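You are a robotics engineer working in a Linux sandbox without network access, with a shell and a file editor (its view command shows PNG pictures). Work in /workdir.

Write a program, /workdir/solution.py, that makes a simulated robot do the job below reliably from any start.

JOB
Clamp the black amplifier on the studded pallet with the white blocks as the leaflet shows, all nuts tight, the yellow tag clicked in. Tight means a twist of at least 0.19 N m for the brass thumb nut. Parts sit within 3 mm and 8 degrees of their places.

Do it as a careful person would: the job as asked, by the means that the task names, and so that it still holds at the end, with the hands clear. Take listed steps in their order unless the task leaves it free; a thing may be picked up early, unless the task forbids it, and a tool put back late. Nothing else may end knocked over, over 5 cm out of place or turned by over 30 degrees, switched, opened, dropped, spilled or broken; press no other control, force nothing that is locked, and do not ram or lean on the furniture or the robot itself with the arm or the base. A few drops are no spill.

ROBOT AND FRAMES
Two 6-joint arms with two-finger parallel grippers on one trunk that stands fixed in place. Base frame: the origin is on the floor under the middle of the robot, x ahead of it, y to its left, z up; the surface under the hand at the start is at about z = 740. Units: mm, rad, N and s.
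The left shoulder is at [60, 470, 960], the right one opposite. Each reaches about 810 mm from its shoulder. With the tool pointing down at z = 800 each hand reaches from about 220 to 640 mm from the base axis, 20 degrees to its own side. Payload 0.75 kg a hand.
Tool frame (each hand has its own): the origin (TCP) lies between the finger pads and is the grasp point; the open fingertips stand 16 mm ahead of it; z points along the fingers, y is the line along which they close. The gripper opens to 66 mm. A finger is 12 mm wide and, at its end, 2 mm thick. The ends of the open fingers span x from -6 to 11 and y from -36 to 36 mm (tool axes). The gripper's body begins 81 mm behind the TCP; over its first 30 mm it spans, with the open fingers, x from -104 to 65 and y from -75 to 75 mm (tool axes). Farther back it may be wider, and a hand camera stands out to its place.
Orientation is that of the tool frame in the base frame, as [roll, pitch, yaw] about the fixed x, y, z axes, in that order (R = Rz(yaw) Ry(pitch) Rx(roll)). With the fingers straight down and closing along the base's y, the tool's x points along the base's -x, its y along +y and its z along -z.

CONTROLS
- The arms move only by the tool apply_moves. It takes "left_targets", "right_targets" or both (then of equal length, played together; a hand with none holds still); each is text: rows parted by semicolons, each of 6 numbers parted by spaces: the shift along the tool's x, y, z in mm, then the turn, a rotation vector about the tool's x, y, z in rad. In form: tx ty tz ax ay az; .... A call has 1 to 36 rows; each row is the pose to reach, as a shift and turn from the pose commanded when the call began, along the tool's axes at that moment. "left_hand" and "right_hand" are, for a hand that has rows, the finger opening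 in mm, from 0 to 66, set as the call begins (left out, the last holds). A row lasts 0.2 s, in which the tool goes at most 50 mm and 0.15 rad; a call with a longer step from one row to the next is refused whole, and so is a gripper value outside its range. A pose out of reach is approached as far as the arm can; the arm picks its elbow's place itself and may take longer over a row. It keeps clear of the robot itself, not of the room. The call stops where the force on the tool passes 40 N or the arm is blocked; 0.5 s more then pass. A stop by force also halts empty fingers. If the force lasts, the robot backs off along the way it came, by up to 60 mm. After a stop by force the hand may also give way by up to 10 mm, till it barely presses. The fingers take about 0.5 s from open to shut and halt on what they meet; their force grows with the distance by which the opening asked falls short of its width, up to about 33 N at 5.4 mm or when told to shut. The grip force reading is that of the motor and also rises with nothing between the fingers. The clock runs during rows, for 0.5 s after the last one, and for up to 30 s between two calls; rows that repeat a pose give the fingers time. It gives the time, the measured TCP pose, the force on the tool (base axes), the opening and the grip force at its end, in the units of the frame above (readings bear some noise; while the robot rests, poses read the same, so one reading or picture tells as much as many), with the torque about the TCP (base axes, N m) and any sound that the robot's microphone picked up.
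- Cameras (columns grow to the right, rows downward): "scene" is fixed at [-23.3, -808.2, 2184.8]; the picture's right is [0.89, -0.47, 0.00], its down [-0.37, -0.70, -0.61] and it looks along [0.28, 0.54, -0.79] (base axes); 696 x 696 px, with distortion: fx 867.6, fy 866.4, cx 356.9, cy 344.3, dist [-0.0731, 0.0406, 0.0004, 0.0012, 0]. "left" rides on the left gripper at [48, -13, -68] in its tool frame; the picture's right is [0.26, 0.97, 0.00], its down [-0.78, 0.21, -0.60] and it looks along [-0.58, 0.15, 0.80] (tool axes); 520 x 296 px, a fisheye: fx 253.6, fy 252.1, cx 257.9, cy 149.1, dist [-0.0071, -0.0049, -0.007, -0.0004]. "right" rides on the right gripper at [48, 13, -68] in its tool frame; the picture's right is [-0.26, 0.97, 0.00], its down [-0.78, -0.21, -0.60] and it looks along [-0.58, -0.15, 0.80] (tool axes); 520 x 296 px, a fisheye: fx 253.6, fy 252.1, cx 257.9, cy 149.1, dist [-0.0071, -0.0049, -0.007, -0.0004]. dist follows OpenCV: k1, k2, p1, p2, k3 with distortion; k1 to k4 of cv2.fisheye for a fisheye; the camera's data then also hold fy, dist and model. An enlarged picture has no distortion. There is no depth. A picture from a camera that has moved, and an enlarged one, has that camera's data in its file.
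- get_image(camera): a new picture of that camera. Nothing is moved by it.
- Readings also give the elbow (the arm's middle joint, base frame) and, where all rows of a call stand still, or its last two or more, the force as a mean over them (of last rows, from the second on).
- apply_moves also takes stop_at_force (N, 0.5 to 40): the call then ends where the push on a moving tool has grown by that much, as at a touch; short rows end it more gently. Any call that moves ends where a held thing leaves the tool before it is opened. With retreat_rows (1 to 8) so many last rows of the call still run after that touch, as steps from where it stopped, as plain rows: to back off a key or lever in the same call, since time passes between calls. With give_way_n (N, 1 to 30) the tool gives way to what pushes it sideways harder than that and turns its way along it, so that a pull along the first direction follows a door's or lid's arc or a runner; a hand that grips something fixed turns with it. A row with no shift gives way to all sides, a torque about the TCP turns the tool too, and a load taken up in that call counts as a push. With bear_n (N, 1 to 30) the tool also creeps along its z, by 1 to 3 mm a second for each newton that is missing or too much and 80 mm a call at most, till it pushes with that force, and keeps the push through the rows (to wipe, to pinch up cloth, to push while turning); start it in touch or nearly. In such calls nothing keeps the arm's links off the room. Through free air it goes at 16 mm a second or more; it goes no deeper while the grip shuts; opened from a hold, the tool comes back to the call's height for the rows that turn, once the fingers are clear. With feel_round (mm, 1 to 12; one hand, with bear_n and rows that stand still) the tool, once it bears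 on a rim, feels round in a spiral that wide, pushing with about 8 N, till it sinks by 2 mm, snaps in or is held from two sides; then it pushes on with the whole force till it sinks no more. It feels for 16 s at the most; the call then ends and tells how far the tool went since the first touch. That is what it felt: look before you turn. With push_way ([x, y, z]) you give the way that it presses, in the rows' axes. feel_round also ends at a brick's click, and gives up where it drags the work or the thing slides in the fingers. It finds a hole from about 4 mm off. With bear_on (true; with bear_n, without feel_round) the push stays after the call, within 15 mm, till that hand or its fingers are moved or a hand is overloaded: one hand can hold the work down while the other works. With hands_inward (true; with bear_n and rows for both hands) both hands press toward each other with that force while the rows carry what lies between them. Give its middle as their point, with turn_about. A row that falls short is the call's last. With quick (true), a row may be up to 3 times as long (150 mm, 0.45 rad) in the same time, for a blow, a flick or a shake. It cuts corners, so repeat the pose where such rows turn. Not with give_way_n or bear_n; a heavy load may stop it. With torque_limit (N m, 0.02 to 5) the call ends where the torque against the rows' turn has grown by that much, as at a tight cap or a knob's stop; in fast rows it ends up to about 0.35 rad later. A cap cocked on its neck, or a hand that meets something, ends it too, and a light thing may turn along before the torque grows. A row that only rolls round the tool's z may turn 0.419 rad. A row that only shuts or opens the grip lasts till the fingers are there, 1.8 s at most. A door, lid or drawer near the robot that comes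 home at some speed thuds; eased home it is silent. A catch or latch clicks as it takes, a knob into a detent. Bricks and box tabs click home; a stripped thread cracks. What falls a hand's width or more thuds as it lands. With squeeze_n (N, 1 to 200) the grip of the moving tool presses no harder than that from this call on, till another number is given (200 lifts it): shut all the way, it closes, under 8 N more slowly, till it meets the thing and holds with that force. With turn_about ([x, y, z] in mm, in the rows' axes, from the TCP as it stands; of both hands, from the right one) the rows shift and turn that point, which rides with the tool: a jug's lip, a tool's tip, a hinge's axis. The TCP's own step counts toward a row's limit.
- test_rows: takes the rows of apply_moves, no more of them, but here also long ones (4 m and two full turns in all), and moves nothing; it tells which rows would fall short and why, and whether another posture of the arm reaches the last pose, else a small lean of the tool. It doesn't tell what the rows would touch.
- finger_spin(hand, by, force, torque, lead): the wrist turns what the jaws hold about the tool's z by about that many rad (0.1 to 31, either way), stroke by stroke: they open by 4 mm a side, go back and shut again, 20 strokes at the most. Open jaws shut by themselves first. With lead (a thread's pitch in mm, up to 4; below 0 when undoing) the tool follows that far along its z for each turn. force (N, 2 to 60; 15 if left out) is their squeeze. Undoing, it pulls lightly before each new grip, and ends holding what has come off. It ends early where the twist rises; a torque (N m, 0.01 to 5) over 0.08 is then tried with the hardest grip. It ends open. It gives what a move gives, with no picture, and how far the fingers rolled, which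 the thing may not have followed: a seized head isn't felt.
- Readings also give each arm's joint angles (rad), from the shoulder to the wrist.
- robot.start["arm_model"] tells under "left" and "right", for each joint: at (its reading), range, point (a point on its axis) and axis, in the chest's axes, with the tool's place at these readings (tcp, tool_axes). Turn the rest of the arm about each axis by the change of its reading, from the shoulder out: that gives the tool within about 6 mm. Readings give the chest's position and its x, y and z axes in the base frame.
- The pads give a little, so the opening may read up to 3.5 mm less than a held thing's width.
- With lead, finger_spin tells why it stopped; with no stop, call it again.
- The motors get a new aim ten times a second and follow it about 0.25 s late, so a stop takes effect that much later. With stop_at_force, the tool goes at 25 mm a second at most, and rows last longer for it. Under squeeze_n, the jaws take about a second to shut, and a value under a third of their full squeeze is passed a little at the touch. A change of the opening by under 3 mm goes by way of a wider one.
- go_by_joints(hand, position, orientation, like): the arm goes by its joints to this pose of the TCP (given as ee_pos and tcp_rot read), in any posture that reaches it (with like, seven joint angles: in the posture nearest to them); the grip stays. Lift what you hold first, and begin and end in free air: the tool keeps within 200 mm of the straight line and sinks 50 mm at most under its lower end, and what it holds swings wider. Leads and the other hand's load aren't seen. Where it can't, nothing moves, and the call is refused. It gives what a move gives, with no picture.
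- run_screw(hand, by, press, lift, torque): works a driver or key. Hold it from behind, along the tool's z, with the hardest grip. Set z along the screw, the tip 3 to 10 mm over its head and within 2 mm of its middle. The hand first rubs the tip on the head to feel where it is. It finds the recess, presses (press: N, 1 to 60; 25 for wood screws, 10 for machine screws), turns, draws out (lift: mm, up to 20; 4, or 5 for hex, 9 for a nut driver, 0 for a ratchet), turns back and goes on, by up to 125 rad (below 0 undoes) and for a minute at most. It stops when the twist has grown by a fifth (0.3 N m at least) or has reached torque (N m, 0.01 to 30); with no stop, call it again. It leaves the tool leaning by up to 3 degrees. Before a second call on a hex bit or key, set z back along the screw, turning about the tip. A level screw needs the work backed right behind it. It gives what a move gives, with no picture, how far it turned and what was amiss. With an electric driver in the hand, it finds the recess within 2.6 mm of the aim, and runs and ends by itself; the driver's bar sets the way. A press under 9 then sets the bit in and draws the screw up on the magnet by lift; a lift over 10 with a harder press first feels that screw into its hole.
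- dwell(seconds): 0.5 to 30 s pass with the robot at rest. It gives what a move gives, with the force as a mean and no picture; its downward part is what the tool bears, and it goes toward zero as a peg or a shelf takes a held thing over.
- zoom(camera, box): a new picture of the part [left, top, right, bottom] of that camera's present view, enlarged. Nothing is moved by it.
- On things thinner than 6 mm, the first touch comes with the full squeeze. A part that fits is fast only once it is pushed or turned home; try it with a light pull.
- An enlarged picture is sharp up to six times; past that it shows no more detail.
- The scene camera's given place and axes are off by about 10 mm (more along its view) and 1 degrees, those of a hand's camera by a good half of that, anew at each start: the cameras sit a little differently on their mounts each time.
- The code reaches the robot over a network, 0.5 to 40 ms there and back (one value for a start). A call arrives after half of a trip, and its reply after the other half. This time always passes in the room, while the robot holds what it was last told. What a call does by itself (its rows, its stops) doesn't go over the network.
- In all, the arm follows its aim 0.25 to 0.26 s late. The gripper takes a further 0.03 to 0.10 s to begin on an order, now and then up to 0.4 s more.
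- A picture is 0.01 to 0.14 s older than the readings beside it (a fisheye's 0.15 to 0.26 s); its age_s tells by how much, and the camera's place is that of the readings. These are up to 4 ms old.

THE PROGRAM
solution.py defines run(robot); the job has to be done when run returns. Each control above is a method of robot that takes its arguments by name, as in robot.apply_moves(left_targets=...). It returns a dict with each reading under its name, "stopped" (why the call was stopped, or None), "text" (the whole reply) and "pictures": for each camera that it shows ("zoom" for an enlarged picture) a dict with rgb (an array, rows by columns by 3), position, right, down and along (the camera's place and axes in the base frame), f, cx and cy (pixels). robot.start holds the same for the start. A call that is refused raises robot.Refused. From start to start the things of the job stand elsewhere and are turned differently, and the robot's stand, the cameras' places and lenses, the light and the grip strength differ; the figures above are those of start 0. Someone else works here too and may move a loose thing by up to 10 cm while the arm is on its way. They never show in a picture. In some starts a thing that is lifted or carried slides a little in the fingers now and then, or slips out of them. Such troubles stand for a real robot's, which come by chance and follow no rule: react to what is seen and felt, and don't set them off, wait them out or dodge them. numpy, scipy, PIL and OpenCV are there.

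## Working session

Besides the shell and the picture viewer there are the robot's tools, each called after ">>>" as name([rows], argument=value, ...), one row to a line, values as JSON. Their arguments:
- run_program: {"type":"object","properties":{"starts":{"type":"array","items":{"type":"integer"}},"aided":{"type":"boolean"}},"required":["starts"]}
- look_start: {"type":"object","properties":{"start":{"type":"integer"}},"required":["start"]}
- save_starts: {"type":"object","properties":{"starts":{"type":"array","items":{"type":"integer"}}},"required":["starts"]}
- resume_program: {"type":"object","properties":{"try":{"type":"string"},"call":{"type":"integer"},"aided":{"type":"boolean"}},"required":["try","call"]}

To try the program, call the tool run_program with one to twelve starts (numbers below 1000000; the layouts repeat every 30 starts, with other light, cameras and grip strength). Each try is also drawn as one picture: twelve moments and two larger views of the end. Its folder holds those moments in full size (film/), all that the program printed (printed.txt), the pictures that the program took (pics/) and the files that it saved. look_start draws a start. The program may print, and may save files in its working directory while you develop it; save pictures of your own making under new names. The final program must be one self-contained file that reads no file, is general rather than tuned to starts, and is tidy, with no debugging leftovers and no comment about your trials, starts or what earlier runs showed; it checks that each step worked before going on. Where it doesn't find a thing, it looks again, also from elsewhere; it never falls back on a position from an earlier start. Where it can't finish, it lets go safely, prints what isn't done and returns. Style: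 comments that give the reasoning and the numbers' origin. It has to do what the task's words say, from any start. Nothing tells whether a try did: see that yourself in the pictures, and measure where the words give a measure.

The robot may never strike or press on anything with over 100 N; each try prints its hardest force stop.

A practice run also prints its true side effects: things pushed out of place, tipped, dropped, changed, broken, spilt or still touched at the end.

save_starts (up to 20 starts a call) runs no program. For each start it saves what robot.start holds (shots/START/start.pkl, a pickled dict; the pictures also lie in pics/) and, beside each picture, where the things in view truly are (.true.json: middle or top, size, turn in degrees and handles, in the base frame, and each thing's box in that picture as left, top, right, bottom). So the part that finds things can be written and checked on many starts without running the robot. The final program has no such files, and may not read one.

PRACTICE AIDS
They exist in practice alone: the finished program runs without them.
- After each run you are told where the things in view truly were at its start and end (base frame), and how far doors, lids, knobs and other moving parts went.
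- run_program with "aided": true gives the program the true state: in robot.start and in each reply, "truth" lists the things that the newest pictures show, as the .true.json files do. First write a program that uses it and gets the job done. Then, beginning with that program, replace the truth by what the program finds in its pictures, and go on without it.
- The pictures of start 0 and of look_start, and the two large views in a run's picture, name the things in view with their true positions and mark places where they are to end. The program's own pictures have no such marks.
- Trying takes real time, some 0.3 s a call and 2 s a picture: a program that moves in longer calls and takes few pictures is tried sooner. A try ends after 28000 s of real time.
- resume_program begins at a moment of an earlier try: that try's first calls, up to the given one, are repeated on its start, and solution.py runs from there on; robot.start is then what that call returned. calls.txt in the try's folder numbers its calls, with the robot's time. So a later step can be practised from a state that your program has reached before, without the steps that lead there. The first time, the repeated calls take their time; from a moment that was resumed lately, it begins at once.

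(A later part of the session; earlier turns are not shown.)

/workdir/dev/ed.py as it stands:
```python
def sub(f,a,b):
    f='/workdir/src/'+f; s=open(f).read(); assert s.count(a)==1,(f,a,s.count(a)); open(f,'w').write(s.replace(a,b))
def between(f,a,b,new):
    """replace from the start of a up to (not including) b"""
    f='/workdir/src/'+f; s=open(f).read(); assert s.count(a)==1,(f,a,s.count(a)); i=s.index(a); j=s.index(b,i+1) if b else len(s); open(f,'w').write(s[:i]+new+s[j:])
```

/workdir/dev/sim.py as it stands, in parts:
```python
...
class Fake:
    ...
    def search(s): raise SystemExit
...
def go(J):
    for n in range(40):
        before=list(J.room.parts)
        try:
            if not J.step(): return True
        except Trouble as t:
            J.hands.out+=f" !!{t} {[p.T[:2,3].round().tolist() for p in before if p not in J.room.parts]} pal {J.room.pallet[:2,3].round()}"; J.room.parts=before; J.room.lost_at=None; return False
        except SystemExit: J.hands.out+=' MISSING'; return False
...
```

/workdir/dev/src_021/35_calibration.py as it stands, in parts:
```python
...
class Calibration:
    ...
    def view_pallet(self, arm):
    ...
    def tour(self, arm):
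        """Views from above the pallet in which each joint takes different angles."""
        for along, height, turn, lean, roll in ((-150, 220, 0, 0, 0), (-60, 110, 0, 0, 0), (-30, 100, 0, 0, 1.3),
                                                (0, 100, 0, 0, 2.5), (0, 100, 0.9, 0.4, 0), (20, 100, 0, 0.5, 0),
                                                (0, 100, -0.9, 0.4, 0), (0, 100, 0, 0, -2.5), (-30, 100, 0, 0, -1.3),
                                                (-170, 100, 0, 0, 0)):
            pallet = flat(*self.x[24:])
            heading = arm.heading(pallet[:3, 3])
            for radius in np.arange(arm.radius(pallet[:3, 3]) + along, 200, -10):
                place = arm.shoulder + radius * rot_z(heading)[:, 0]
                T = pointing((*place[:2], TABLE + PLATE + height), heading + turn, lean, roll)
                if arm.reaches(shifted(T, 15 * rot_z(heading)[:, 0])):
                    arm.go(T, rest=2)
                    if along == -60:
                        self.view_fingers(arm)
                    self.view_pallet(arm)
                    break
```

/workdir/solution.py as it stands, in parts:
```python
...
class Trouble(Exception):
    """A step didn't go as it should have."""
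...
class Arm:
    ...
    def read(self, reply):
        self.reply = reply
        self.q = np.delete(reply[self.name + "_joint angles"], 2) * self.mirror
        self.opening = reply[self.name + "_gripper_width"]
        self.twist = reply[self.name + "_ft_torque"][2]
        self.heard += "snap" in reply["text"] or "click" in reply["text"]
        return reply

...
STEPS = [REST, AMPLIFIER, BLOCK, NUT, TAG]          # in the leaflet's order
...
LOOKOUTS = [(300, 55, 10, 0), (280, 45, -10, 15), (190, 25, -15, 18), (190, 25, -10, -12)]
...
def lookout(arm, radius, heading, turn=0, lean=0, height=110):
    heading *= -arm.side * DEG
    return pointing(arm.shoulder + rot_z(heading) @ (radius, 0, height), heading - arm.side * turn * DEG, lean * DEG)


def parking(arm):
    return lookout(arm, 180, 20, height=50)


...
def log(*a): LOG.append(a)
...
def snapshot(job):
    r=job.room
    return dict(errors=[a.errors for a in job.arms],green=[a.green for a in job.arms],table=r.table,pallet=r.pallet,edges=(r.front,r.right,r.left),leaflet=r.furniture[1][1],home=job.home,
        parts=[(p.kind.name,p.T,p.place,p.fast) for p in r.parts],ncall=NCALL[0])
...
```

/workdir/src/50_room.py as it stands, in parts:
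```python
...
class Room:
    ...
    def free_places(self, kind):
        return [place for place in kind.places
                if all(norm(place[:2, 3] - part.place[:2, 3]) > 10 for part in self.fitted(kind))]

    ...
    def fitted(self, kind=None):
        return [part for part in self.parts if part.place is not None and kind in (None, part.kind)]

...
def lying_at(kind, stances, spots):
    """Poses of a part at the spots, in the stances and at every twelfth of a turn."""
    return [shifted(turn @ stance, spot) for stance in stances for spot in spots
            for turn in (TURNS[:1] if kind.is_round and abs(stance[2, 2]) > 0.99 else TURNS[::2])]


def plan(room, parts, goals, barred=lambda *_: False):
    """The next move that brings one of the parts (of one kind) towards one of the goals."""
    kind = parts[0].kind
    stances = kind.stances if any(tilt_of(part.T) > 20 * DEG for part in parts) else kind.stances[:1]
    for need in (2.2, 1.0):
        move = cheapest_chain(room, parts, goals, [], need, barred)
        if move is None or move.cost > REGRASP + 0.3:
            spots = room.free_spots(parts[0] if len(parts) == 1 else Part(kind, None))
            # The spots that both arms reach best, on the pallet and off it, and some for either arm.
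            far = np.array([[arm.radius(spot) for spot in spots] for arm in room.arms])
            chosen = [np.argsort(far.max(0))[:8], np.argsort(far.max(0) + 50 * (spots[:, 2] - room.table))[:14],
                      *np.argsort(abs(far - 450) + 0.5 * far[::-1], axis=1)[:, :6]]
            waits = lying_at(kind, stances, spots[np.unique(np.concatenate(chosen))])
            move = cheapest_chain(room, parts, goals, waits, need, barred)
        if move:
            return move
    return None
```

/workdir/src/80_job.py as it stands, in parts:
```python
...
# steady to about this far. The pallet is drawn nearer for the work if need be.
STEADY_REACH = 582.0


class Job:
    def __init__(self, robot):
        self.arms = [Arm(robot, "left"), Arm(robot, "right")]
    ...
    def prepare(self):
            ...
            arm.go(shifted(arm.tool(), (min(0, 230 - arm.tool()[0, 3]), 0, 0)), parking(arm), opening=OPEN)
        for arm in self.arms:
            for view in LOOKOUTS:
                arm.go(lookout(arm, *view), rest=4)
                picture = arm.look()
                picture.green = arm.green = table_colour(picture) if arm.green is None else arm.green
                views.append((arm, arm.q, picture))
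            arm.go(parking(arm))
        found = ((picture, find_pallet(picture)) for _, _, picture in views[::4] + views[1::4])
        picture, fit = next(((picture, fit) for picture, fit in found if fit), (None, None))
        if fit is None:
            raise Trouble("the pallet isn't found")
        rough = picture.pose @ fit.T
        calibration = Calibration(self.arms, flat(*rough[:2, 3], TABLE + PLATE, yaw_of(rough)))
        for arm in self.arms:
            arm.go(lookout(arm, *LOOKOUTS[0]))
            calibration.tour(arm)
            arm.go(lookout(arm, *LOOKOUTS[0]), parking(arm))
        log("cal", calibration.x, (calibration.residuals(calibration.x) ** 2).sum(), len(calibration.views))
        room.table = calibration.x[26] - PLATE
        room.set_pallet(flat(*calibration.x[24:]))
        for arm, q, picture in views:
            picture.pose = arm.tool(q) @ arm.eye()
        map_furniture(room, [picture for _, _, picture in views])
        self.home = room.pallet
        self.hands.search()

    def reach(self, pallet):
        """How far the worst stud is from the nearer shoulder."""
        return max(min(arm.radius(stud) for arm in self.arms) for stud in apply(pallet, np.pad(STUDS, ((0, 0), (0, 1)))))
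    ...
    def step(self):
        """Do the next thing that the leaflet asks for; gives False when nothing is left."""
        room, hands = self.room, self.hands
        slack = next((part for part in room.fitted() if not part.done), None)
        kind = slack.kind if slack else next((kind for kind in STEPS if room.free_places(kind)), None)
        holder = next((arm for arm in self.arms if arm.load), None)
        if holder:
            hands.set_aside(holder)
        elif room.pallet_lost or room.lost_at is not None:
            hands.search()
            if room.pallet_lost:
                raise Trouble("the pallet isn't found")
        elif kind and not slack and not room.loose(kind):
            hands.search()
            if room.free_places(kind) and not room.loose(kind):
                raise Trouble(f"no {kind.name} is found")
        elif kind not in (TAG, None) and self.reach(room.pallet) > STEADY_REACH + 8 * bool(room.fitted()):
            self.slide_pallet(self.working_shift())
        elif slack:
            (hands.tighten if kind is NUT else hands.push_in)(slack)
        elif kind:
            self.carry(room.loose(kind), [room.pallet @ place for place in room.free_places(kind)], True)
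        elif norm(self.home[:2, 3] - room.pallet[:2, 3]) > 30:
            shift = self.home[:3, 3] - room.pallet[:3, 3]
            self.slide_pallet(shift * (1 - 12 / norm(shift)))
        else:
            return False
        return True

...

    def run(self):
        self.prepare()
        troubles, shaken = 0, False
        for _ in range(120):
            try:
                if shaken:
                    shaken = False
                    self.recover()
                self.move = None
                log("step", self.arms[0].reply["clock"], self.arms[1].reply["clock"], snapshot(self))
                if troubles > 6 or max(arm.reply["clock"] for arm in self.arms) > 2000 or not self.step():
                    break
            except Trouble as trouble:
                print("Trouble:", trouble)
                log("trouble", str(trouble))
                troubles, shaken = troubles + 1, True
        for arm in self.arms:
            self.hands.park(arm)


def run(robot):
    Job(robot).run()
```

```bash
cd /workdir/dev; cat > /tmp/e.py <<'EOF'
from ed import *
between('80_job.py','    def run(self):','def run(robot):','''    def attempt(self, action, *arguments):
        """Do something; gives None if it goes wrong, else whether there is more to do."""
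        try:
            return bool(action(*arguments))
        except (Trouble, self.arms[0].robot.Refused, np.linalg.LinAlgError) as trouble:
            print("Trouble:", trouble)
            log("trouble", str(trouble))
            return None

    def left_to_do(self):
        room = self.room
        if self.home is None:
            return ["the whole job"]
        return ([f"fitting a {kind.name}" for kind in STEPS for _ in room.free_places(kind)]
                + [f"making a {part.kind.name} fast" for part in room.fitted() if not part.done]
                + ["sliding the pallet back"] * (norm(self.home[:2, 3] - room.pallet[:2, 3]) > AT_HOME))

    def run(self):
        troubles = 0
        for _ in range(MOST_STEPS):
            self.move = None
            if self.home is not None: log("step", self.arms[0].reply["clock"], self.arms[1].reply["clock"], snapshot(self))
            if max(arm.reply["clock"] for arm in self.arms) > 2300: break
            more = self.attempt(self.prepare if self.home is None else self.step)
            if more is None:
                troubles += 1
                self.attempt(self.recover)
            if more is False or troubles == MOST_TROUBLES:
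                break
        for arm in self.arms * (self.home is not None):
            if arm.load:
                self.attempt(self.hands.set_aside, arm)
            self.attempt(self.hands.park, arm)
        print("Not done: " + ", ".join(self.left_to_do()) if self.left_to_do() else "Done.")


''')
sub('80_job.py','''STEADY_REACH = 582.0
''','''STEADY_REACH = 582.0
AT_HOME = 30.0          # the pallet is slid back to within this much: 50 mm are allowed
MOST_STEPS = 120        # the job takes 20 to 35 steps if nothing goes wrong
MOST_TROUBLES = 10
''')
sub('80_job.py','room.pallet[:2, 3]) > 30:','room.pallet[:2, 3]) > AT_HOME:')
sub('80_job.py','''        self.hands.search()

    def reach''','''        self.hands.search()
        return True

    def reach''')
sub('80_job.py','for _, _, picture in views[::4] + views[1::4])','for first in range(len(LOOKOUTS))\n                 for _, _, picture in views[first::len(LOOKOUTS)])')
sub('80_job.py','''            calibration.tour(arm)
            arm.go(lookout(arm, *LOOKOUTS[0]), parking(arm))
''','''            views_taken = calibration.tour(arm)
            arm.go(lookout(arm, *LOOKOUTS[0]), parking(arm))
            if views_taken < 6:
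                raise Trouble(f"the {arm.name} camera doesn't make out the pallet")
''')
sub('35_calibration.py','''        """Views from above the pallet in which each joint takes different angles."""
''','''        """Views from above the pallet in which each joint takes different angles; gives how many were good."""
        before = len(self.views)
''')
sub('35_calibration.py','''                    self.view_pallet(arm)
                    break
''','''                    self.view_pallet(arm)
                    break
        return len(self.views) - before
''')
sub('55_route.py' if 'stances = kind.stances if any' in open('/workdir/src/55_route.py').read() else '50_room.py',
'''            waits = lying_at(kind, stances, spots[np.unique(np.concatenate(chosen))])
''','''            # A fallen part has many stances to be tried, so it gets fewer spots.
            chosen = np.unique(np.concatenate([some[::min(len(stances), 3)] for some in chosen]))
            waits = lying_at(kind, stances, spots[chosen])
''')
EOF
PYTHONPATH=. python /tmp/e.py; grep -n "def recover" -A14 ../src/80_job.py; ./build.sh dev/main.py; timeout 100 python sim.py 0 3; python - <<'EOF'
import sys; sys.path.insert(0,'/workdir')
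import time; t=time.time()
import solution; print(time.time()-t)
for k in solution.STEPS: print(k.name,len(k.stances),len(k.grasps))
EOF
pip list 2>/dev/null | grep -i -E "flake|lint"
```

```text
143:    def recover(self):
144-        """After a step has gone wrong: note what has slipped away, and free the empty hands."""
145-        if self.move:
146-            self.failed.append(self.move)
147-        for arm in self.arms:
148-            if arm.load and arm.grip(0) and arm.opening < arm.load.kind.widths.min() - 4:
149-                log("note", "lost", arm.load.kind.name, arm.tool()[:3, 3].round())
150-                arm.load, self.room.lost_at = None, arm.tool()[:3, 3]
151-            if arm.load is None and arm.tool()[2, 3] < self.room.table + 110:
152-                self.hands.let_go(arm, np.clip(arm.opening + 14, NUT_OPENING, OPEN))
153-
154-    def attempt(self, action, *arguments):
155-        """Do something; gives None if it goes wrong, else whether there is more to do."""
156-        try:
157-            return bool(action(*arguments))
0 3s  rL0/0 rL0/0 aL8/8 bR15/15 bR0/0> bL0/0 bR0/0> bL0/0 bR22/22> bL8/8 nR8/8 nR22/22 nR30/30 nL30/30 tL8/8
3 6s  rL0/0 rL0/0>p rR0/0 aL22/22 bR0/0 bR0/0 bR8/8 bR15/15> bR8/8 nR0/0 nR0/0 nR8/8 nR0/0 tR15/15
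1.725628137588501
blue rest 7 366
amplifier 4 32
white block 6 576
thumb nut 3 152
yellow tag 3 192
```

>>> run_program(starts=[60,66,69,70,71,72,73,74,76,79,82,85], aided=true)

```text
start 60: the program crashed; ended at 2468 s after 1410 calls; force stops 0; side effects: none; picture: runs/023_start60/film.png
truly, at the start (base frame, mm): studded pallet middle [381.0, 101.0, 762.0], turned -95.0 degrees; blue rest middle [304.0, 427.0, 749.0], turned 52.0 degrees; blue rest middle [297.0, 347.0, 749.0], turned 70.0 degrees; black amplifier middle [532.0, 381.0, 754.0], turned 125.0 degrees; white clamp block middle [338.0, -147.0, 749.0], turned -123.0 degrees; white clamp block middle [570.0, -121.0, 749.0], turned -110.0 degrees; white clamp block middle [400.0, -217.0, 749.0], turned -141.0 degrees; white clamp block middle [595.0, -189.0, 749.0], turned 53.0 degrees; brass thumb nut middle [408.0, -144.0, 754.0], turned -15.0 degrees; brass thumb nut middle [469.0, -143.0, 754.0], turned 78.0 degrees; brass thumb nut middle [572.0, 17.0, 754.0], turned 95.0 degrees; brass thumb nut middle [598.0, -56.0, 754.0], turned -140.0 degrees; yellow code tag middle [585.0, 144.0, 748.0], turned 136.0 degrees; leaflet middle [772.0, 35.0, 873.0], turned -87.0 degrees
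truly, at the end (base frame, mm): studded pallet middle [369.0, 114.0, 762.0], turned -96.0 degrees; blue rest middle [377.0, 188.0, 761.0], turned 84.0 degrees; blue rest middle [362.0, 53.0, 761.0], turned -96.0 degrees; black amplifier middle [369.0, 121.0, 775.0], turned -97.0 degrees; white clamp block middle [418.0, 158.0, 761.0], turned 85.0 degrees; white clamp block middle [408.0, 75.0, 761.0], turned 84.0 degrees; white clamp block middle [321.0, 84.0, 761.0], turned -96.0 degrees; white clamp block middle [331.0, 168.0, 761.0], turned -96.0 degrees; brass thumb nut middle [414.0, 74.0, 784.0], turned -25.0 degrees; brass thumb nut middle [316.0, 85.0, 784.0], turned 40.0 degrees; brass thumb nut middle [423.0, 157.0, 784.0], turned 68.0 degrees; brass thumb nut middle [325.0, 168.0, 784.0], turned -176.0 degrees; yellow code tag middle [585.0, 144.0, 748.0], turned 136.0 degrees; box of nitrile gloves middle [621.0, -470.0, 1064.0], turned -90.0 degrees
Trouble: a blue rest isn't where it was
Trouble: a nut doesn't get tight
Trouble: the thumb nut doesn't go into its place
Trouble: the fingers have slipped off a nut
Trouble: the fingers have slipped off a nut
Trouble: a nut doesn't get tight
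Trouble: a nut doesn't get tight
Traceback (most recent call last):
  File "solution.py", line 2134, in run
    try: _run(_Counting(robot))
         ~~~~^^^^^^^^^^^^^^^^^^
  File "solution.py", line 2113, in run
    Job(robot).run()
    ~~~~~~~~~~~~~~^^
  File "solution.py", line 2109, in run
    print("Not done: " + ", ".join(self.left_to_do()) if self.left_to_do() else "Done.")
                                                         ~~~~~~~~~~~~~~~^^
  File "solution.py", line 2091, in left_to_do
    + ["sliding the pallet back"] * (norm(self.home[:2, 3] - room.pallet[:2, 3]) > AT_HOME))
      ~~~~~~~~~~~~~~~~~~~~~~~~~~~~^~~~~~~~~~~~~~~~~~~~~~~~~~~~~~~~~~~~~~~~~~~~~~~~~~~~~~~~~
TypeError: can't multiply sequence by non-int of type 'numpy.bool'

start 66: the program crashed; ended at 249 s after 99 calls; force stops 0; side effects: none; picture: runs/023_start66/film.png
truly, at the start (base frame, mm): studded pallet middle [437.0, 56.0, 762.0], turned -89.0 degrees; blue rest middle [367.0, 352.0, 749.0], turned -59.0 degrees; blue rest middle [713.0, 351.0, 749.0], turned -113.0 degrees; black amplifier middle [547.0, 312.0, 754.0], turned -96.0 degrees; white clamp block middle [317.0, -151.0, 749.0], turned -34.0 degrees; white clamp block middle [404.0, -172.0, 749.0], turned -2.0 degrees; white clamp block middle [481.0, -225.0, 749.0], turned -175.0 degrees; white clamp block middle [448.0, -280.0, 749.0], turned -21.0 degrees; brass thumb nut middle [632.0, -9.0, 754.0], turned 109.0 degrees; brass thumb nut middle [303.0, -295.0, 754.0], turned -126.0 degrees; brass thumb nut middle [539.0, -127.0, 754.0], turned -130.0 degrees; brass thumb nut middle [591.0, -177.0, 754.0], turned -75.0 degrees; yellow code tag middle [634.0, 135.0, 748.0], turned -111.0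 degrees
truly, at the end (base frame, mm): studded pallet middle [437.0, 56.0, 762.0], turned -89.0 degrees; blue rest middle [367.0, 352.0, 749.0], turned -59.0 degrees; blue rest middle [713.0, 351.0, 749.0], turned -113.0 degrees; black amplifier middle [547.0, 312.0, 754.0], turned -96.0 degrees; white clamp block middle [404.0, -172.0, 749.0], turned -2.0 degrees; white clamp block middle [481.0, -225.0, 749.0], turned -175.0 degrees; white clamp block middle [448.0, -280.0, 749.0], turned -21.0 degrees; brass thumb nut middle [632.0, -9.0, 754.0], turned 109.0 degrees; brass thumb nut middle [303.0, -295.0, 754.0], turned -126.0 degrees; brass thumb nut middle [539.0, -127.0, 754.0], turned -130.0 degrees; brass thumb nut middle [591.0, -177.0, 754.0], turned -75.0 degrees; yellow code tag middle [634.0, 135.0, 748.0], turned -111.0 degrees
Trouble: the pallet can't be got hold of
Trouble: the pallet can't be got hold of
Trouble: the pallet can't be got hold of
Trouble: the pallet can't be got hold of
Trouble: the pallet can't be got hold of
Trouble: the pallet can't be got hold of
Trouble: the pallet can't be got hold of
Trouble: the pallet can't be got hold of
Trouble: the pallet can't be got hold of
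Trouble: the pallet can't be got hold of
Traceback (most recent call last):
  File "solution.py", line 2134, in run
    try: _run(_Counting(robot))
         ~~~~^^^^^^^^^^^^^^^^^^
  File "solution.py", line 2113, in run
    Job(robot).run()
    ~~~~~~~~~~~~~~^^
  File "solution.py", line 2109, in run
    print("Not done: " + ", ".join(self.left_to_do()) if self.left_to_do() else "Done.")
                                                         ~~~~~~~~~~~~~~~^^
  File "solution.py", line 2091, in left_to_do
    + ["sliding the pallet back"] * (norm(self.home[:2, 3] - room.pallet[:2, 3]) > AT_HOME))
      ~~~~~~~~~~~~~~~~~~~~~~~~~~~~^~~~~~~~~~~~~~~~~~~~~~~~~~~~~~~~~~~~~~~~~~~~~~~~~~~~~~~~~
TypeError: can't multiply sequence by non-int of type 'numpy.bool'

start 69: the program crashed; ended at 242 s after 95 calls; force stops 0; side effects: none; picture: runs/023_start69/film.png
truly, at the start (base frame, mm): studded pallet middle [438.0, 87.0, 762.0], turned -88.0 degrees; blue rest middle [304.0, 400.0, 749.0], turned -178.0 degrees; blue rest middle [643.0, 266.0, 749.0], turned -171.0 degrees; black amplifier middle [446.0, 351.0, 754.0], turned 61.0 degrees; white clamp block middle [348.0, -201.0, 749.0], turned -87.0 degrees; white clamp block middle [519.0, -243.0, 749.0], turned -121.0 degrees; white clamp block middle [489.0, -104.0, 749.0], turned -76.0 degrees; white clamp block middle [579.0, -176.0, 749.0], turned -72.0 degrees; brass thumb nut middle [294.0, -219.0, 754.0], turned 7.0 degrees; brass thumb nut middle [661.0, -230.0, 754.0], turned -46.0 degrees; brass thumb nut middle [560.0, -95.0, 754.0], turned 2.0 degrees; brass thumb nut middle [634.0, 15.0, 754.0], turned 97.0 degrees; yellow code tag middle [622.0, 128.0, 748.0], turned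 58.0 degrees
truly, at the end (base frame, mm): studded pallet middle [438.0, 87.0, 762.0], turned -88.0 degrees; blue rest middle [304.0, 400.0, 749.0], turned -178.0 degrees; blue rest middle [643.0, 266.0, 749.0], turned -171.0 degrees; black amplifier middle [446.0, 351.0, 754.0], turned 61.0 degrees; white clamp block middle [348.0, -201.0, 749.0], turned -87.0 degrees; white clamp block middle [519.0, -243.0, 749.0], turned -121.0 degrees; white clamp block middle [489.0, -104.0, 749.0], turned -76.0 degrees; white clamp block middle [579.0, -176.0, 749.0], turned -72.0 degrees; brass thumb nut middle [294.0, -219.0, 754.0], turned 7.0 degrees; brass thumb nut middle [661.0, -230.0, 754.0], turned -46.0 degrees; brass thumb nut middle [560.0, -95.0, 754.0], turned 2.0 degrees; brass thumb nut middle [634.0, 15.0, 754.0], turned 97.0 degrees; yellow code tag middle [622.0, 128.0, 748.0], turned 58.0 degrees
Trouble: the pallet can't be got hold of
Trouble: the pallet can't be got hold of
Trouble: the pallet can't be got hold of
Trouble: the pallet can't be got hold of
Trouble: the pallet can't be got hold of
Trouble: the pallet can't be got hold of
Trouble: the pallet can't be got hold of
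Trouble: the pallet can't be got hold of
Trouble: the pallet can't be got hold of
Trouble: the pallet can't be got hold of
Traceback (most recent call last):
  File "solution.py", line 2134, in run
    try: _run(_Counting(robot))
         ~~~~^^^^^^^^^^^^^^^^^^
  File "solution.py", line 2113, in run
    Job(robot).run()
    ~~~~~~~~~~~~~~^^
  File "solution.py", line 2109, in run
    print("Not done: " + ", ".join(self.left_to_do()) if self.left_to_do() else "Done.")
                                                         ~~~~~~~~~~~~~~~^^
  File "solution.py", line 2091, in left_to_do
    + ["sliding the pallet back"] * (norm(self.home[:2, 3] - room.pallet[:2, 3]) > AT_HOME))
      ~~~~~~~~~~~~~~~~~~~~~~~~~~~~^~~~~~~~~~~~~~~~~~~~~~~~~~~~~~~~~~~~~~~~~~~~~~~~~~~~~~~~~
TypeError: can't multiply sequence by non-int of type 'numpy.bool'

start 70: the program crashed; ended at 243 s after 97 calls; force stops 0; side effects: none; picture: runs/023_start70/film.png
truly, at the start (base frame, mm): studded pallet middle [414.0, 46.0, 762.0], turned -86.0 degrees; blue rest middle [618.0, 148.0, 749.0], turned 133.0 degrees; blue rest middle [346.0, 299.0, 749.0], turned -7.0 degrees; black amplifier middle [574.0, 328.0, 754.0], turned 57.0 degrees; white clamp block middle [484.0, -254.0, 749.0], turned -142.0 degrees; white clamp block middle [406.0, -271.0, 749.0], turned 125.0 degrees; white clamp block middle [650.0, -228.0, 749.0], turned -100.0 degrees; white clamp block middle [324.0, -221.0, 749.0], turned -22.0 degrees; brass thumb nut middle [558.0, -198.0, 754.0], turned -111.0 degrees; brass thumb nut middle [586.0, -267.0, 754.0], turned -172.0 degrees; brass thumb nut middle [627.0, 42.0, 754.0], turned 45.0 degrees; brass thumb nut middle [630.0, -121.0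, 754.0], turned 123.0 degrees; yellow code tag middle [421.0, 301.0, 748.0], turned 8.0 degrees
truly, at the end (base frame, mm): studded pallet middle [414.0, 46.0, 762.0], turned -86.0 degrees; blue rest middle [618.0, 148.0, 749.0], turned 133.0 degrees; blue rest middle [346.0, 299.0, 749.0], turned -7.0 degrees; black amplifier middle [574.0, 328.0, 754.0], turned 57.0 degrees; white clamp block middle [484.0, -254.0, 749.0], turned -142.0 degrees; white clamp block middle [406.0, -271.0, 749.0], turned 125.0 degrees; white clamp block middle [650.0, -228.0, 749.0], turned -100.0 degrees; white clamp block middle [324.0, -221.0, 749.0], turned -22.0 degrees; brass thumb nut middle [558.0, -198.0, 754.0], turned -111.0 degrees; brass thumb nut middle [586.0, -267.0, 754.0], turned -172.0 degrees; brass thumb nut middle [627.0, 42.0, 754.0], turned 45.0 degrees; brass thumb nut middle [630.0, -121.0, 754.0], turned 123.0 degrees; yellow code tag middle [421.0, 301.0, 748.0], turned 8.0 degrees
Trouble: the pallet can't be got hold of
Trouble: the pallet can't be got hold of
Trouble: the pallet can't be got hold of
Trouble: the pallet can't be got hold of
Trouble: the pallet can't be got hold of
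Trouble: the pallet can't be got hold of
Trouble: the pallet can't be got hold of
Trouble: the pallet can't be got hold of
Trouble: the pallet can't be got hold of
Trouble: the pallet can't be got hold of
Traceback (most recent call last):
  File "solution.py", line 2134, in run
    try: _run(_Counting(robot))
         ~~~~^^^^^^^^^^^^^^^^^^
  File "solution.py", line 2113, in run
    Job(robot).run()
    ~~~~~~~~~~~~~~^^
  File "solution.py", line 2109, in run
    print("Not done: " + ", ".join(self.left_to_do()) if self.left_to_do() else "Done.")
                                                         ~~~~~~~~~~~~~~~^^
  File "solution.py", line 2091, in left_to_do
    + ["sliding the pallet back"] * (norm(self.home[:2, 3] - room.pallet[:2, 3]) > AT_HOME))
      ~~~~~~~~~~~~~~~~~~~~~~~~~~~~^~~~~~~~~~~~~~~~~~~~~~~~~~~~~~~~~~~~~~~~~~~~~~~~~~~~~~~~~
TypeError: can't multiply sequence by non-int of type 'numpy.bool'

start 71: the program crashed; ended at 244 s after 98 calls; force stops 0; side effects: none; picture: runs/023_start71/film.png
truly, at the start (base frame, mm): studded pallet middle [498.0, -11.0, 762.0], turned -91.0 degrees; blue rest middle [364.0, 263.0, 749.0], turned 34.0 degrees; blue rest middle [444.0, 197.0, 749.0], turned 154.0 degrees; black amplifier middle [570.0, 239.0, 754.0], turned -107.0 degrees; white clamp block middle [386.0, -242.0, 749.0], turned 164.0 degrees; white clamp block middle [686.0, -176.0, 749.0], turned -104.0 degrees; white clamp block middle [602.0, -214.0, 749.0], turned -57.0 degrees; white clamp block middle [513.0, -233.0, 749.0], turned -138.0 degrees; brass thumb nut middle [682.0, -106.0, 754.0], turned 2.0 degrees; brass thumb nut middle [564.0, -333.0, 754.0], turned -165.0 degrees; brass thumb nut middle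 [455.0, -215.0, 754.0], turned 13.0 degrees; brass thumb nut middle [369.0, -369.0, 754.0], turned -153.0 degrees; yellow code tag middle [449.0, 317.0, 748.0], turned -41.0 degrees
truly, at the end (base frame, mm): studded pallet middle [498.0, -11.0, 762.0], turned -91.0 degrees; blue rest middle [364.0, 263.0, 749.0], turned 34.0 degrees; blue rest middle [444.0, 197.0, 749.0], turned 154.0 degrees; black amplifier middle [570.0, 239.0, 754.0], turned -107.0 degrees; white clamp block middle [386.0, -242.0, 749.0], turned 164.0 degrees; white clamp block middle [686.0, -176.0, 749.0], turned -104.0 degrees; white clamp block middle [602.0, -214.0, 749.0], turned -57.0 degrees; white clamp block middle [513.0, -233.0, 749.0], turned -138.0 degrees; brass thumb nut middle [682.0, -106.0, 754.0], turned 2.0 degrees; brass thumb nut middle [564.0, -333.0, 754.0], turned -165.0 degrees; brass thumb nut middle [455.0, -215.0, 754.0], turned 13.0 degrees; brass thumb nut middle [369.0, -369.0, 754.0], turned -153.0 degrees; yellow code tag middle [449.0, 317.0, 748.0], turned -41.0 degrees
Trouble: the pallet can't be got hold of
Trouble: the pallet can't be got hold of
Trouble: the pallet can't be got hold of
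Trouble: the pallet can't be got hold of
Trouble: the pallet can't be got hold of
Trouble: the pallet can't be got hold of
Trouble: the pallet can't be got hold of
Trouble: the pallet can't be got hold of
Trouble: the pallet can't be got hold of
Trouble: the pallet can't be got hold of
Traceback (most recent call last):
  File "solution.py", line 2134, in run
    try: _run(_Counting(robot))
         ~~~~^^^^^^^^^^^^^^^^^^
  File "solution.py", line 2113, in run
    Job(robot).run()
    ~~~~~~~~~~~~~~^^
  File "solution.py", line 2109, in run
    print("Not done: " + ", ".join(self.left_to_do()) if self.left_to_do() else "Done.")
                                                         ~~~~~~~~~~~~~~~^^
  File "solution.py", line 2091, in left_to_do
    + ["sliding the pallet back"] * (norm(self.home[:2, 3] - room.pallet[:2, 3]) > AT_HOME))
      ~~~~~~~~~~~~~~~~~~~~~~~~~~~~^~~~~~~~~~~~~~~~~~~~~~~~~~~~~~~~~~~~~~~~~~~~~~~~~~~~~~~~~
TypeError: can't multiply sequence by non-int of type 'numpy.bool'

start 72: the program crashed; ended at 2160 s after 1103 calls; force stops 0; side effects: none; picture: runs/023_start72/film.png
truly, at the start (base frame, mm): studded pallet middle [364.0, 98.0, 762.0], turned 95.0 degrees; blue rest middle [321.0, 326.0, 749.0], turned 169.0 degrees; blue rest middle [594.0, 66.0, 749.0], turned -174.0 degrees; black amplifier middle [514.0, 330.0, 754.0], turned 173.0 degrees; white clamp block middle [533.0, -356.0, 749.0], turned -51.0 degrees; white clamp block middle [308.0, -325.0, 749.0], turned 73.0 degrees; white clamp block middle [571.0, -127.0, 749.0], turned -103.0 degrees; white clamp block middle [469.0, -164.0, 749.0], turned -110.0 degrees; brass thumb nut middle [484.0, -288.0, 754.0], turned 132.0 degrees; brass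 thumb nut middle [451.0, -235.0, 754.0], turned 147.0 degrees; brass thumb nut middle [315.0, -239.0, 754.0], turned -20.0 degrees; brass thumb nut middle [544.0, -248.0, 754.0], turned -142.0 degrees; yellow code tag middle [669.0, 255.0, 748.0], turned 43.0 degrees
truly, at the end (base frame, mm): studded pallet middle [349.0, 115.0, 762.0], turned 97.0 degrees; blue rest middle [359.0, 41.0, 761.0], turned -83.0 degrees; blue rest middle [342.0, 176.0, 761.0], turned 97.0 degrees; black amplifier middle [350.0, 109.0, 775.0], turned 97.0 degrees; white clamp block middle [302.0, 144.0, 761.0], turned -82.0 degrees; white clamp block middle [388.0, 155.0, 761.0], turned 97.0 degrees; white clamp block middle [312.0, 61.0, 761.0], turned -83.0 degrees; white clamp block middle [398.0, 73.0, 761.0], turned 97.0 degrees; brass thumb nut middle [393.0, 156.0, 784.0], turned 106.0 degrees; brass thumb nut middle [404.0, 73.0, 784.0], turned 147.0 degrees; brass thumb nut middle [306.0, 61.0, 784.0], turned -16.0 degrees; brass thumb nut middle [296.0, 144.0, 784.0], turned -126.0 degrees; yellow code tag middle [414.0, 225.0, 760.0], turned 19.0 degrees; box of nitrile gloves middle [621.0, -570.0, 1064.0], turned -90.0 degrees
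Trouble: a blue rest isn't where it was
Trouble: there is no room to put the blue rest down
Trouble: the white block doesn't go into its place
Trouble: the white block doesn't go into its place
Trouble: the white block doesn't go into its place
Trouble: the tag doesn't click in
Traceback (most recent call last):
  File "solution.py", line 2134, in run
    try: _run(_Counting(robot))
         ~~~~^^^^^^^^^^^^^^^^^^
  File "solution.py", line 2113, in run
    Job(robot).run()
    ~~~~~~~~~~~~~~^^
  File "solution.py", line 2109, in run
    print("Not done: " + ", ".join(self.left_to_do()) if self.left_to_do() else "Done.")
                                                         ~~~~~~~~~~~~~~~^^
  File "solution.py", line 2091, in left_to_do
    + ["sliding the pallet back"] * (norm(self.home[:2, 3] - room.pallet[:2, 3]) > AT_HOME))
      ~~~~~~~~~~~~~~~~~~~~~~~~~~~~^~~~~~~~~~~~~~~~~~~~~~~~~~~~~~~~~~~~~~~~~~~~~~~~~~~~~~~~~
TypeError: can't multiply sequence by non-int of type 'numpy.bool'

start 73: the program crashed; ended at 321 s after 137 calls; force stops 0; side effects: none; picture: runs/023_start73/film.png
truly, at the start (base frame, mm): studded pallet middle [511.0, -9.0, 762.0], turned 83.0 degrees; blue rest middle [310.0, 322.0, 749.0], turned -160.0 degrees; blue rest middle [317.0, 147.0, 749.0], turned -13.0 degrees; black amplifier middle [493.0, 275.0, 754.0], turned 154.0 degrees; white clamp block middle [304.0, -126.0, 749.0], turned -11.0 degrees; white clamp block middle [344.0, -334.0, 749.0], turned -17.0 degrees; white clamp block middle [553.0, -338.0, 749.0], turned -179.0 degrees; white clamp block middle [371.0, -265.0, 749.0], turned 46.0 degrees; brass thumb nut middle [471.0, -218.0, 754.0], turned -14.0 degrees; brass thumb nut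 middle [561.0, -290.0, 754.0], turned 62.0 degrees; brass thumb nut middle [503.0, -276.0, 754.0], turned -6.0 degrees; brass thumb nut middle [560.0, -224.0, 754.0], turned 46.0 degrees; yellow code tag middle [677.0, 252.0, 748.0], turned 31.0 degrees; leaflet middle [800.0, -98.0, 873.0], turned -90.0 degrees
truly, at the end (base frame, mm): studded pallet middle [511.0, -9.0, 762.0], turned 83.0 degrees; blue rest middle [310.0, 322.0, 749.0], turned -160.0 degrees; blue rest middle [364.0, 234.0, 749.0], turned 59.0 degrees; black amplifier middle [493.0, 275.0, 754.0], turned 154.0 degrees; white clamp block middle [432.0, -262.0, 749.0], turned -60.0 degrees; white clamp block middle [344.0, -334.0, 749.0], turned -17.0 degrees; white clamp block middle [553.0, -338.0, 749.0], turned -179.0 degrees; white clamp block middle [371.0, -265.0, 749.0], turned 46.0 degrees; brass thumb nut middle [471.0, -218.0, 754.0], turned -14.0 degrees; brass thumb nut middle [561.0, -290.0, 754.0], turned 62.0 degrees; brass thumb nut middle [503.0, -276.0, 754.0], turned -6.0 degrees; brass thumb nut middle [560.0, -224.0, 754.0], turned 46.0 degrees; yellow code tag middle [677.0, 252.0, 748.0], turned 31.0 degrees
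Trouble: the pallet can't be got hold of
Trouble: the pallet can't be got hold of
Trouble: the pallet can't be got hold of
Trouble: the pallet can't be got hold of
Trouble: the pallet can't be got hold of
Trouble: the pallet can't be got hold of
Trouble: the pallet can't be got hold of
Trouble: the pallet can't be got hold of
Trouble: the pallet can't be got hold of
Trouble: the pallet can't be got hold of
Traceback (most recent call last):
  File "solution.py", line 2134, in run
    try: _run(_Counting(robot))
         ~~~~^^^^^^^^^^^^^^^^^^
  File "solution.py", line 2113, in run
    Job(robot).run()
    ~~~~~~~~~~~~~~^^
  File "solution.py", line 2109, in run
    print("Not done: " + ", ".join(self.left_to_do()) if self.left_to_do() else "Done.")
                                                         ~~~~~~~~~~~~~~~^^
  File "solution.py", line 2091, in left_to_do
    + ["sliding the pallet back"] * (norm(self.home[:2, 3] - room.pallet[:2, 3]) > AT_HOME))
      ~~~~~~~~~~~~~~~~~~~~~~~~~~~~^~~~~~~~~~~~~~~~~~~~~~~~~~~~~~~~~~~~~~~~~~~~~~~~~~~~~~~~~
TypeError: can't multiply sequence by non-int of type 'numpy.bool'

start 74: the program crashed; ended at 249 s after 99 calls; force stops 0; side effects: none; picture: runs/023_start74/film.png
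truly, at the start (base frame, mm): studded pallet middle [414.0, -64.0, 762.0], turned -88.0 degrees; blue rest middle [491.0, 128.0, 749.0], turned -92.0 degrees; blue rest middle [353.0, 208.0, 749.0], turned -21.0 degrees; black amplifier middle [674.0, 179.0, 754.0], turned -173.0 degrees; white clamp block middle [574.0, -429.0, 749.0], turned -158.0 degrees; white clamp block middle [401.0, -426.0, 749.0], turned -99.0 degrees; white clamp block middle [656.0, -163.0, 749.0], turned 109.0 degrees; white clamp block middle [378.0, -337.0, 749.0], turned 101.0 degrees; brass thumb nut middle [486.0, -364.0, 754.0], turned 108.0 degrees; brass thumb nut middle [391.0, -260.0, 754.0], turned -113.0 degrees; brass thumb nut middle [544.0, -338.0, 754.0], turned -154.0 degrees; brass thumb nut middle [630.0, -17.0, 754.0], turned 3.0 degrees; yellow code tag middle [387.0, 126.0, 748.0], turned 19.0 degrees
truly, at the end (base frame, mm): studded pallet middle [414.0, -64.0, 762.0], turned -88.0 degrees; blue rest middle [491.0, 128.0, 749.0], turned -92.0 degrees; blue rest middle [353.0, 208.0, 749.0], turned -21.0 degrees; black amplifier middle [674.0, 179.0, 754.0], turned -173.0 degrees; white clamp block middle [574.0, -429.0, 749.0], turned -158.0 degrees; white clamp block middle [401.0, -426.0, 749.0], turned -99.0 degrees; white clamp block middle [656.0, -163.0, 749.0], turned 109.0 degrees; white clamp block middle [378.0, -337.0, 749.0], turned 101.0 degrees; brass thumb nut middle [486.0, -364.0, 754.0], turned 108.0 degrees; brass thumb nut middle [391.0, -260.0, 754.0], turned -113.0 degrees; brass thumb nut middle [544.0, -338.0, 754.0], turned -154.0 degrees; brass thumb nut middle [630.0, -17.0, 754.0], turned 3.0 degrees; yellow code tag middle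 [387.0, 126.0, 748.0], turned 19.0 degrees
Trouble: the pallet can't be got hold of
Trouble: the pallet can't be got hold of
Trouble: the pallet can't be got hold of
Trouble: the pallet can't be got hold of
Trouble: the pallet can't be got hold of
Trouble: the pallet can't be got hold of
Trouble: the pallet can't be got hold of
Trouble: the pallet can't be got hold of
Trouble: the pallet can't be got hold of
Trouble: the pallet can't be got hold of
Traceback (most recent call last):
  File "solution.py", line 2134, in run
    try: _run(_Counting(robot))
         ~~~~^^^^^^^^^^^^^^^^^^
  File "solution.py", line 2113, in run
    Job(robot).run()
    ~~~~~~~~~~~~~~^^
  File "solution.py", line 2109, in run
    print("Not done: " + ", ".join(self.left_to_do()) if self.left_to_do() else "Done.")
                                                         ~~~~~~~~~~~~~~~^^
  File "solution.py", line 2091, in left_to_do
    + ["sliding the pallet back"] * (norm(self.home[:2, 3] - room.pallet[:2, 3]) > AT_HOME))
      ~~~~~~~~~~~~~~~~~~~~~~~~~~~~^~~~~~~~~~~~~~~~~~~~~~~~~~~~~~~~~~~~~~~~~~~~~~~~~~~~~~~~~
TypeError: can't multiply sequence by non-int of type 'numpy.bool'

start 76: the program crashed; ended at 345 s after 156 calls; force stops 0; side effects: none; picture: runs/023_start76/film.png
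truly, at the start (base frame, mm): studded pallet middle [523.0, 12.0, 762.0], turned -89.0 degrees; blue rest middle [350.0, 220.0, 749.0], turned 178.0 degrees; blue rest middle [331.0, 58.0, 749.0], turned 132.0 degrees; black amplifier middle [459.0, 310.0, 754.0], turned 78.0 degrees; white clamp block middle [320.0, -123.0, 749.0], turned 116.0 degrees; white clamp block middle [567.0, -275.0, 749.0], turned -65.0 degrees; white clamp block middle [578.0, -198.0, 749.0], turned -13.0 degrees; white clamp block middle [642.0, -234.0, 749.0], turned 35.0 degrees; brass thumb nut middle [514.0, -251.0, 754.0], turned -130.0 degrees; brass thumb nut middle [480.0, -193.0, 754.0], turned -178.0 degrees; brass thumb nut middle [292.0, -65.0, 754.0], turned -84.0 degrees; brass thumb nut middle [351.0, -254.0, 754.0], turned 25.0 degrees; yellow code tag middle [638.0, 330.0, 748.0], turned 119.0 degrees; leaflet middle [802.0, 90.0, 873.0], turned -96.0 degrees
truly, at the end (base frame, mm): studded pallet middle [523.0, 12.0, 762.0], turned -89.0 degrees; blue rest middle [350.0, 220.0, 749.0], turned 178.0 degrees; blue rest middle [542.0, 225.0, 749.0], turned -120.0 degrees; black amplifier middle [459.0, 310.0, 754.0], turned 78.0 degrees; white clamp block middle [438.0, -239.0, 749.0], turned 120.0 degrees; white clamp block middle [567.0, -275.0, 749.0], turned -65.0 degrees; white clamp block middle [578.0, -198.0, 749.0], turned -13.0 degrees; white clamp block middle [642.0, -234.0, 749.0], turned 35.0 degrees; brass thumb nut middle [514.0, -251.0, 754.0], turned -130.0 degrees; brass thumb nut middle [480.0, -193.0, 754.0], turned -178.0 degrees; brass thumb nut middle [308.0, -249.0, 754.0], turned -99.0 degrees; yellow code tag middle [638.0, 330.0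, 748.0], turned 119.0 degrees
Trouble: the pallet can't be got hold of
Trouble: the pallet can't be got hold of
Trouble: the pallet can't be got hold of
Trouble: the pallet can't be got hold of
Trouble: the pallet can't be got hold of
Trouble: the pallet can't be got hold of
Trouble: the pallet can't be got hold of
Trouble: the pallet can't be got hold of
Trouble: the pallet can't be got hold of
Trouble: the pallet can't be got hold of
Traceback (most recent call last):
  File "solution.py", line 2134, in run
    try: _run(_Counting(robot))
         ~~~~^^^^^^^^^^^^^^^^^^
  File "solution.py", line 2113, in run
    Job(robot).run()
    ~~~~~~~~~~~~~~^^
  File "solution.py", line 2109, in run
    print("Not done: " + ", ".join(self.left_to_do()) if self.left_to_do() else "Done.")
                                                         ~~~~~~~~~~~~~~~^^
  File "solution.py", line 2091, in left_to_do
    + ["sliding the pallet back"] * (norm(self.home[:2, 3] - room.pallet[:2, 3]) > AT_HOME))
      ~~~~~~~~~~~~~~~~~~~~~~~~~~~~^~~~~~~~~~~~~~~~~~~~~~~~~~~~~~~~~~~~~~~~~~~~~~~~~~~~~~~~~
TypeError: can't multiply sequence by non-int of type 'numpy.bool'

start 79: the program crashed; ended at 242 s after 93 calls; force stops 0; side effects: none; picture: runs/023_start79/film.png
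truly, at the start (base frame, mm): studded pallet middle [386.0, -52.0, 762.0], turned -93.0 degrees; blue rest middle [294.0, 177.0, 749.0], turned 101.0 degrees; blue rest middle [585.0, 12.0, 749.0], turned 49.0 degrees; black amplifier middle [478.0, 226.0, 754.0], turned 74.0 degrees; white clamp block middle [568.0, -290.0, 749.0], turned 126.0 degrees; white clamp block middle [381.0, -251.0, 749.0], turned -166.0 degrees; white clamp block middle [404.0, -364.0, 749.0], turned 97.0 degrees; white clamp block middle [511.0, -383.0, 749.0], turned 39.0 degrees; brass thumb nut middle [652.0, -309.0, 754.0], turned -64.0 degrees; brass thumb nut middle [477.0, -325.0, 754.0], turned -166.0 degrees; brass thumb nut middle [385.0, -306.0, 754.0], turned 55.0 degrees; brass thumb nut middle [578.0, -160.0, 754.0], turned -111.0 degrees; yellow code tag middle [598.0, -87.0, 748.0], turned 161.0 degrees; box of nitrile gloves middle [621.0, -620.0, 1064.0], turned -90.0 degrees
truly, at the end (base frame, mm): studded pallet middle [386.0, -52.0, 762.0], turned -93.0 degrees; blue rest middle [294.0, 177.0, 749.0], turned 101.0 degrees; blue rest middle [585.0, 12.0, 749.0], turned 49.0 degrees; black amplifier middle [478.0, 226.0, 754.0], turned 74.0 degrees; white clamp block middle [568.0, -290.0, 749.0], turned 126.0 degrees; white clamp block middle [381.0, -251.0, 749.0], turned -166.0 degrees; white clamp block middle [404.0, -364.0, 749.0], turned 97.0 degrees; white clamp block middle [511.0, -383.0, 749.0], turned 39.0 degrees; brass thumb nut middle [652.0, -309.0, 754.0], turned -64.0 degrees; brass thumb nut middle [477.0, -325.0, 754.0], turned -166.0 degrees; brass thumb nut middle [385.0, -306.0, 754.0], turned 55.0 degrees; brass thumb nut middle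 [578.0, -160.0, 754.0], turned -111.0 degrees; yellow code tag middle [598.0, -87.0, 748.0], turned 161.0 degrees
Trouble: the pallet can't be got hold of
Trouble: the pallet can't be got hold of
Trouble: the pallet can't be got hold of
Trouble: the pallet can't be got hold of
Trouble: the pallet can't be got hold of
Trouble: the pallet can't be got hold of
Trouble: the pallet can't be got hold of
Trouble: the pallet can't be got hold of
Trouble: the pallet can't be got hold of
Trouble: the pallet can't be got hold of
Traceback (most recent call last):
  File "solution.py", line 2134, in run
    try: _run(_Counting(robot))
         ~~~~^^^^^^^^^^^^^^^^^^
  File "solution.py", line 2113, in run
    Job(robot).run()
    ~~~~~~~~~~~~~~^^
  File "solution.py", line 2109, in run
    print("Not done: " + ", ".join(self.left_to_do()) if self.left_to_do() else "Done.")
                                                         ~~~~~~~~~~~~~~~^^
  File "solution.py", line 2091, in left_to_do
    + ["sliding the pallet back"] * (norm(self.home[:2, 3] - room.pallet[:2, 3]) > AT_HOME))
      ~~~~~~~~~~~~~~~~~~~~~~~~~~~~^~~~~~~~~~~~~~~~~~~~~~~~~~~~~~~~~~~~~~~~~~~~~~~~~~~~~~~~~
TypeError: can't multiply sequence by non-int of type 'numpy.bool'

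start 82: the program crashed; ended at 282 s after 121 calls; force stops 0; side effects: none; picture: runs/023_start82/film.png
truly, at the start (base frame, mm): studded pallet middle [488.0, 32.0, 762.0], turned -178.0 degrees; blue rest middle [324.0, 368.0, 749.0], turned 127.0 degrees; blue rest middle [370.0, 279.0, 749.0], turned -38.0 degrees; black amplifier middle [533.0, 269.0, 754.0], turned -152.0 degrees; white clamp block middle [297.0, -150.0, 749.0], turned -76.0 degrees; white clamp block middle [332.0, -213.0, 749.0], turned -42.0 degrees; white clamp block middle [431.0, -184.0, 749.0], turned -90.0 degrees; white clamp block middle [304.0, -44.0, 749.0], turned -86.0 degrees; brass thumb nut middle [439.0, -243.0, 754.0], turned -98.0 degrees; brass thumb nut middle [572.0, -149.0, 754.0], turned -107.0 degrees; brass thumb nut middle [364.0, -270.0, 754.0], turned -2.0 degrees; brass thumb nut middle [489.0, -210.0, 754.0], turned -21.0 degrees; yellow code tag middle [679.0, 272.0, 748.0], turned 136.0 degrees
truly, at the end (base frame, mm): studded pallet middle [488.0, 32.0, 762.0], turned -178.0 degrees; blue rest middle [324.0, 368.0, 749.0], turned 127.0 degrees; blue rest middle [370.0, 279.0, 749.0], turned -38.0 degrees; black amplifier middle [533.0, 269.0, 754.0], turned -152.0 degrees; white clamp block middle [297.0, -150.0, 749.0], turned -76.0 degrees; white clamp block middle [332.0, -213.0, 749.0], turned -42.0 degrees; white clamp block middle [431.0, -184.0, 749.0], turned -90.0 degrees; white clamp block middle [410.0, 212.0, 749.0], turned -30.0 degrees; brass thumb nut middle [439.0, -243.0, 754.0], turned -98.0 degrees; brass thumb nut middle [572.0, -149.0, 754.0], turned -107.0 degrees; brass thumb nut middle [364.0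, -270.0, 754.0], turned -2.0 degrees; brass thumb nut middle [489.0, -210.0, 754.0], turned -21.0 degrees; yellow code tag middle [679.0, 272.0, 748.0], turned 136.0 degrees
Trouble: the pallet can't be got hold of
Trouble: the pallet can't be got hold of
Trouble: the pallet can't be got hold of
Trouble: the pallet can't be got hold of
Trouble: the pallet can't be got hold of
Trouble: the pallet can't be got hold of
Trouble: the pallet can't be got hold of
Trouble: the pallet can't be got hold of
Trouble: the pallet can't be got hold of
Trouble: the pallet can't be got hold of
Traceback (most recent call last):
  File "solution.py", line 2134, in run
    try: _run(_Counting(robot))
         ~~~~^^^^^^^^^^^^^^^^^^
  File "solution.py", line 2113, in run
    Job(robot).run()
    ~~~~~~~~~~~~~~^^
  File "solution.py", line 2109, in run
    print("Not done: " + ", ".join(self.left_to_do()) if self.left_to_do() else "Done.")
                                                         ~~~~~~~~~~~~~~~^^
  File "solution.py", line 2091, in left_to_do
    + ["sliding the pallet back"] * (norm(self.home[:2, 3] - room.pallet[:2, 3]) > AT_HOME))
      ~~~~~~~~~~~~~~~~~~~~~~~~~~~~^~~~~~~~~~~~~~~~~~~~~~~~~~~~~~~~~~~~~~~~~~~~~~~~~~~~~~~~~
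TypeError: can't multiply sequence by non-int of type 'numpy.bool'

start 85: the program crashed; ended at 250 s after 100 calls; force stops 0; side effects: none; picture: runs/023_start85/film.png
truly, at the start (base frame, mm): studded pallet middle [403.0, -17.0, 762.0], turned -90.0 degrees; blue rest middle [411.0, 246.0, 749.0], turned -83.0 degrees; blue rest middle [305.0, 213.0, 749.0], turned 116.0 degrees; black amplifier middle [587.0, 211.0, 754.0], turned 15.0 degrees; white clamp block middle [452.0, -337.0, 749.0], turned -85.0 degrees; white clamp block middle [542.0, -371.0, 749.0], turned -176.0 degrees; white clamp block middle [473.0, -404.0, 749.0], turned -103.0 degrees; white clamp block middle [622.0, -183.0, 749.0], turned 59.0 degrees; brass thumb nut middle [644.0, -84.0, 754.0], turned 72.0 degrees; brass thumb nut middle [732.0, -368.0, 754.0], turned -5.0 degrees; brass thumb nut middle [366.0, -213.0, 754.0], turned -122.0 degrees; brass thumb nut middle [393.0, -390.0, 754.0], turned -51.0 degrees; yellow code tag middle [476.0, 304.0, 748.0], turned 5.0 degrees
truly, at the end (base frame, mm): studded pallet middle [403.0, -17.0, 762.0], turned -90.0 degrees; blue rest middle [411.0, 246.0, 749.0], turned -83.0 degrees; blue rest middle [305.0, 213.0, 749.0], turned 116.0 degrees; black amplifier middle [587.0, 211.0, 754.0], turned 15.0 degrees; white clamp block middle [452.0, -337.0, 749.0], turned -85.0 degrees; white clamp block middle [542.0, -371.0, 749.0], turned -176.0 degrees; white clamp block middle [473.0, -404.0, 749.0], turned -103.0 degrees; white clamp block middle [622.0, -183.0, 749.0], turned 59.0 degrees; brass thumb nut middle [644.0, -84.0, 754.0], turned 72.0 degrees; brass thumb nut middle [732.0, -368.0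, 754.0], turned -5.0 degrees; brass thumb nut middle [393.0, -390.0, 754.0], turned -51.0 degrees; yellow code tag middle [476.0, 304.0, 748.0], turned 5.0 degrees
Trouble: the pallet can't be got hold of
Trouble: the pallet can't be got hold of
Trouble: the pallet can't be got hold of
Trouble: the pallet can't be got hold of
Trouble: the pallet can't be got hold of
Trouble: the pallet can't be got hold of
Trouble: the pallet can't be got hold of
Trouble: the pallet can't be got hold of
Trouble: the pallet can't be got hold of
Trouble: the pallet can't be got hold of
Traceback (most recent call last):
  File "solution.py", line 2134, in run
    try: _run(_Counting(robot))
         ~~~~^^^^^^^^^^^^^^^^^^
  File "solution.py", line 2113, in run
    Job(robot).run()
    ~~~~~~~~~~~~~~^^
  File "solution.py", line 2109, in run
    print("Not done: " + ", ".join(self.left_to_do()) if self.left_to_do() else "Done.")
                                                         ~~~~~~~~~~~~~~~^^
  File "solution.py", line 2091, in left_to_do
    + ["sliding the pallet back"] * (norm(self.home[:2, 3] - room.pallet[:2, 3]) > AT_HOME))
      ~~~~~~~~~~~~~~~~~~~~~~~~~~~~^~~~~~~~~~~~~~~~~~~~~~~~~~~~~~~~~~~~~~~~~~~~~~~~~~~~~~~~~
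TypeError: can't multiply sequence by non-int of type 'numpy.bool'
```

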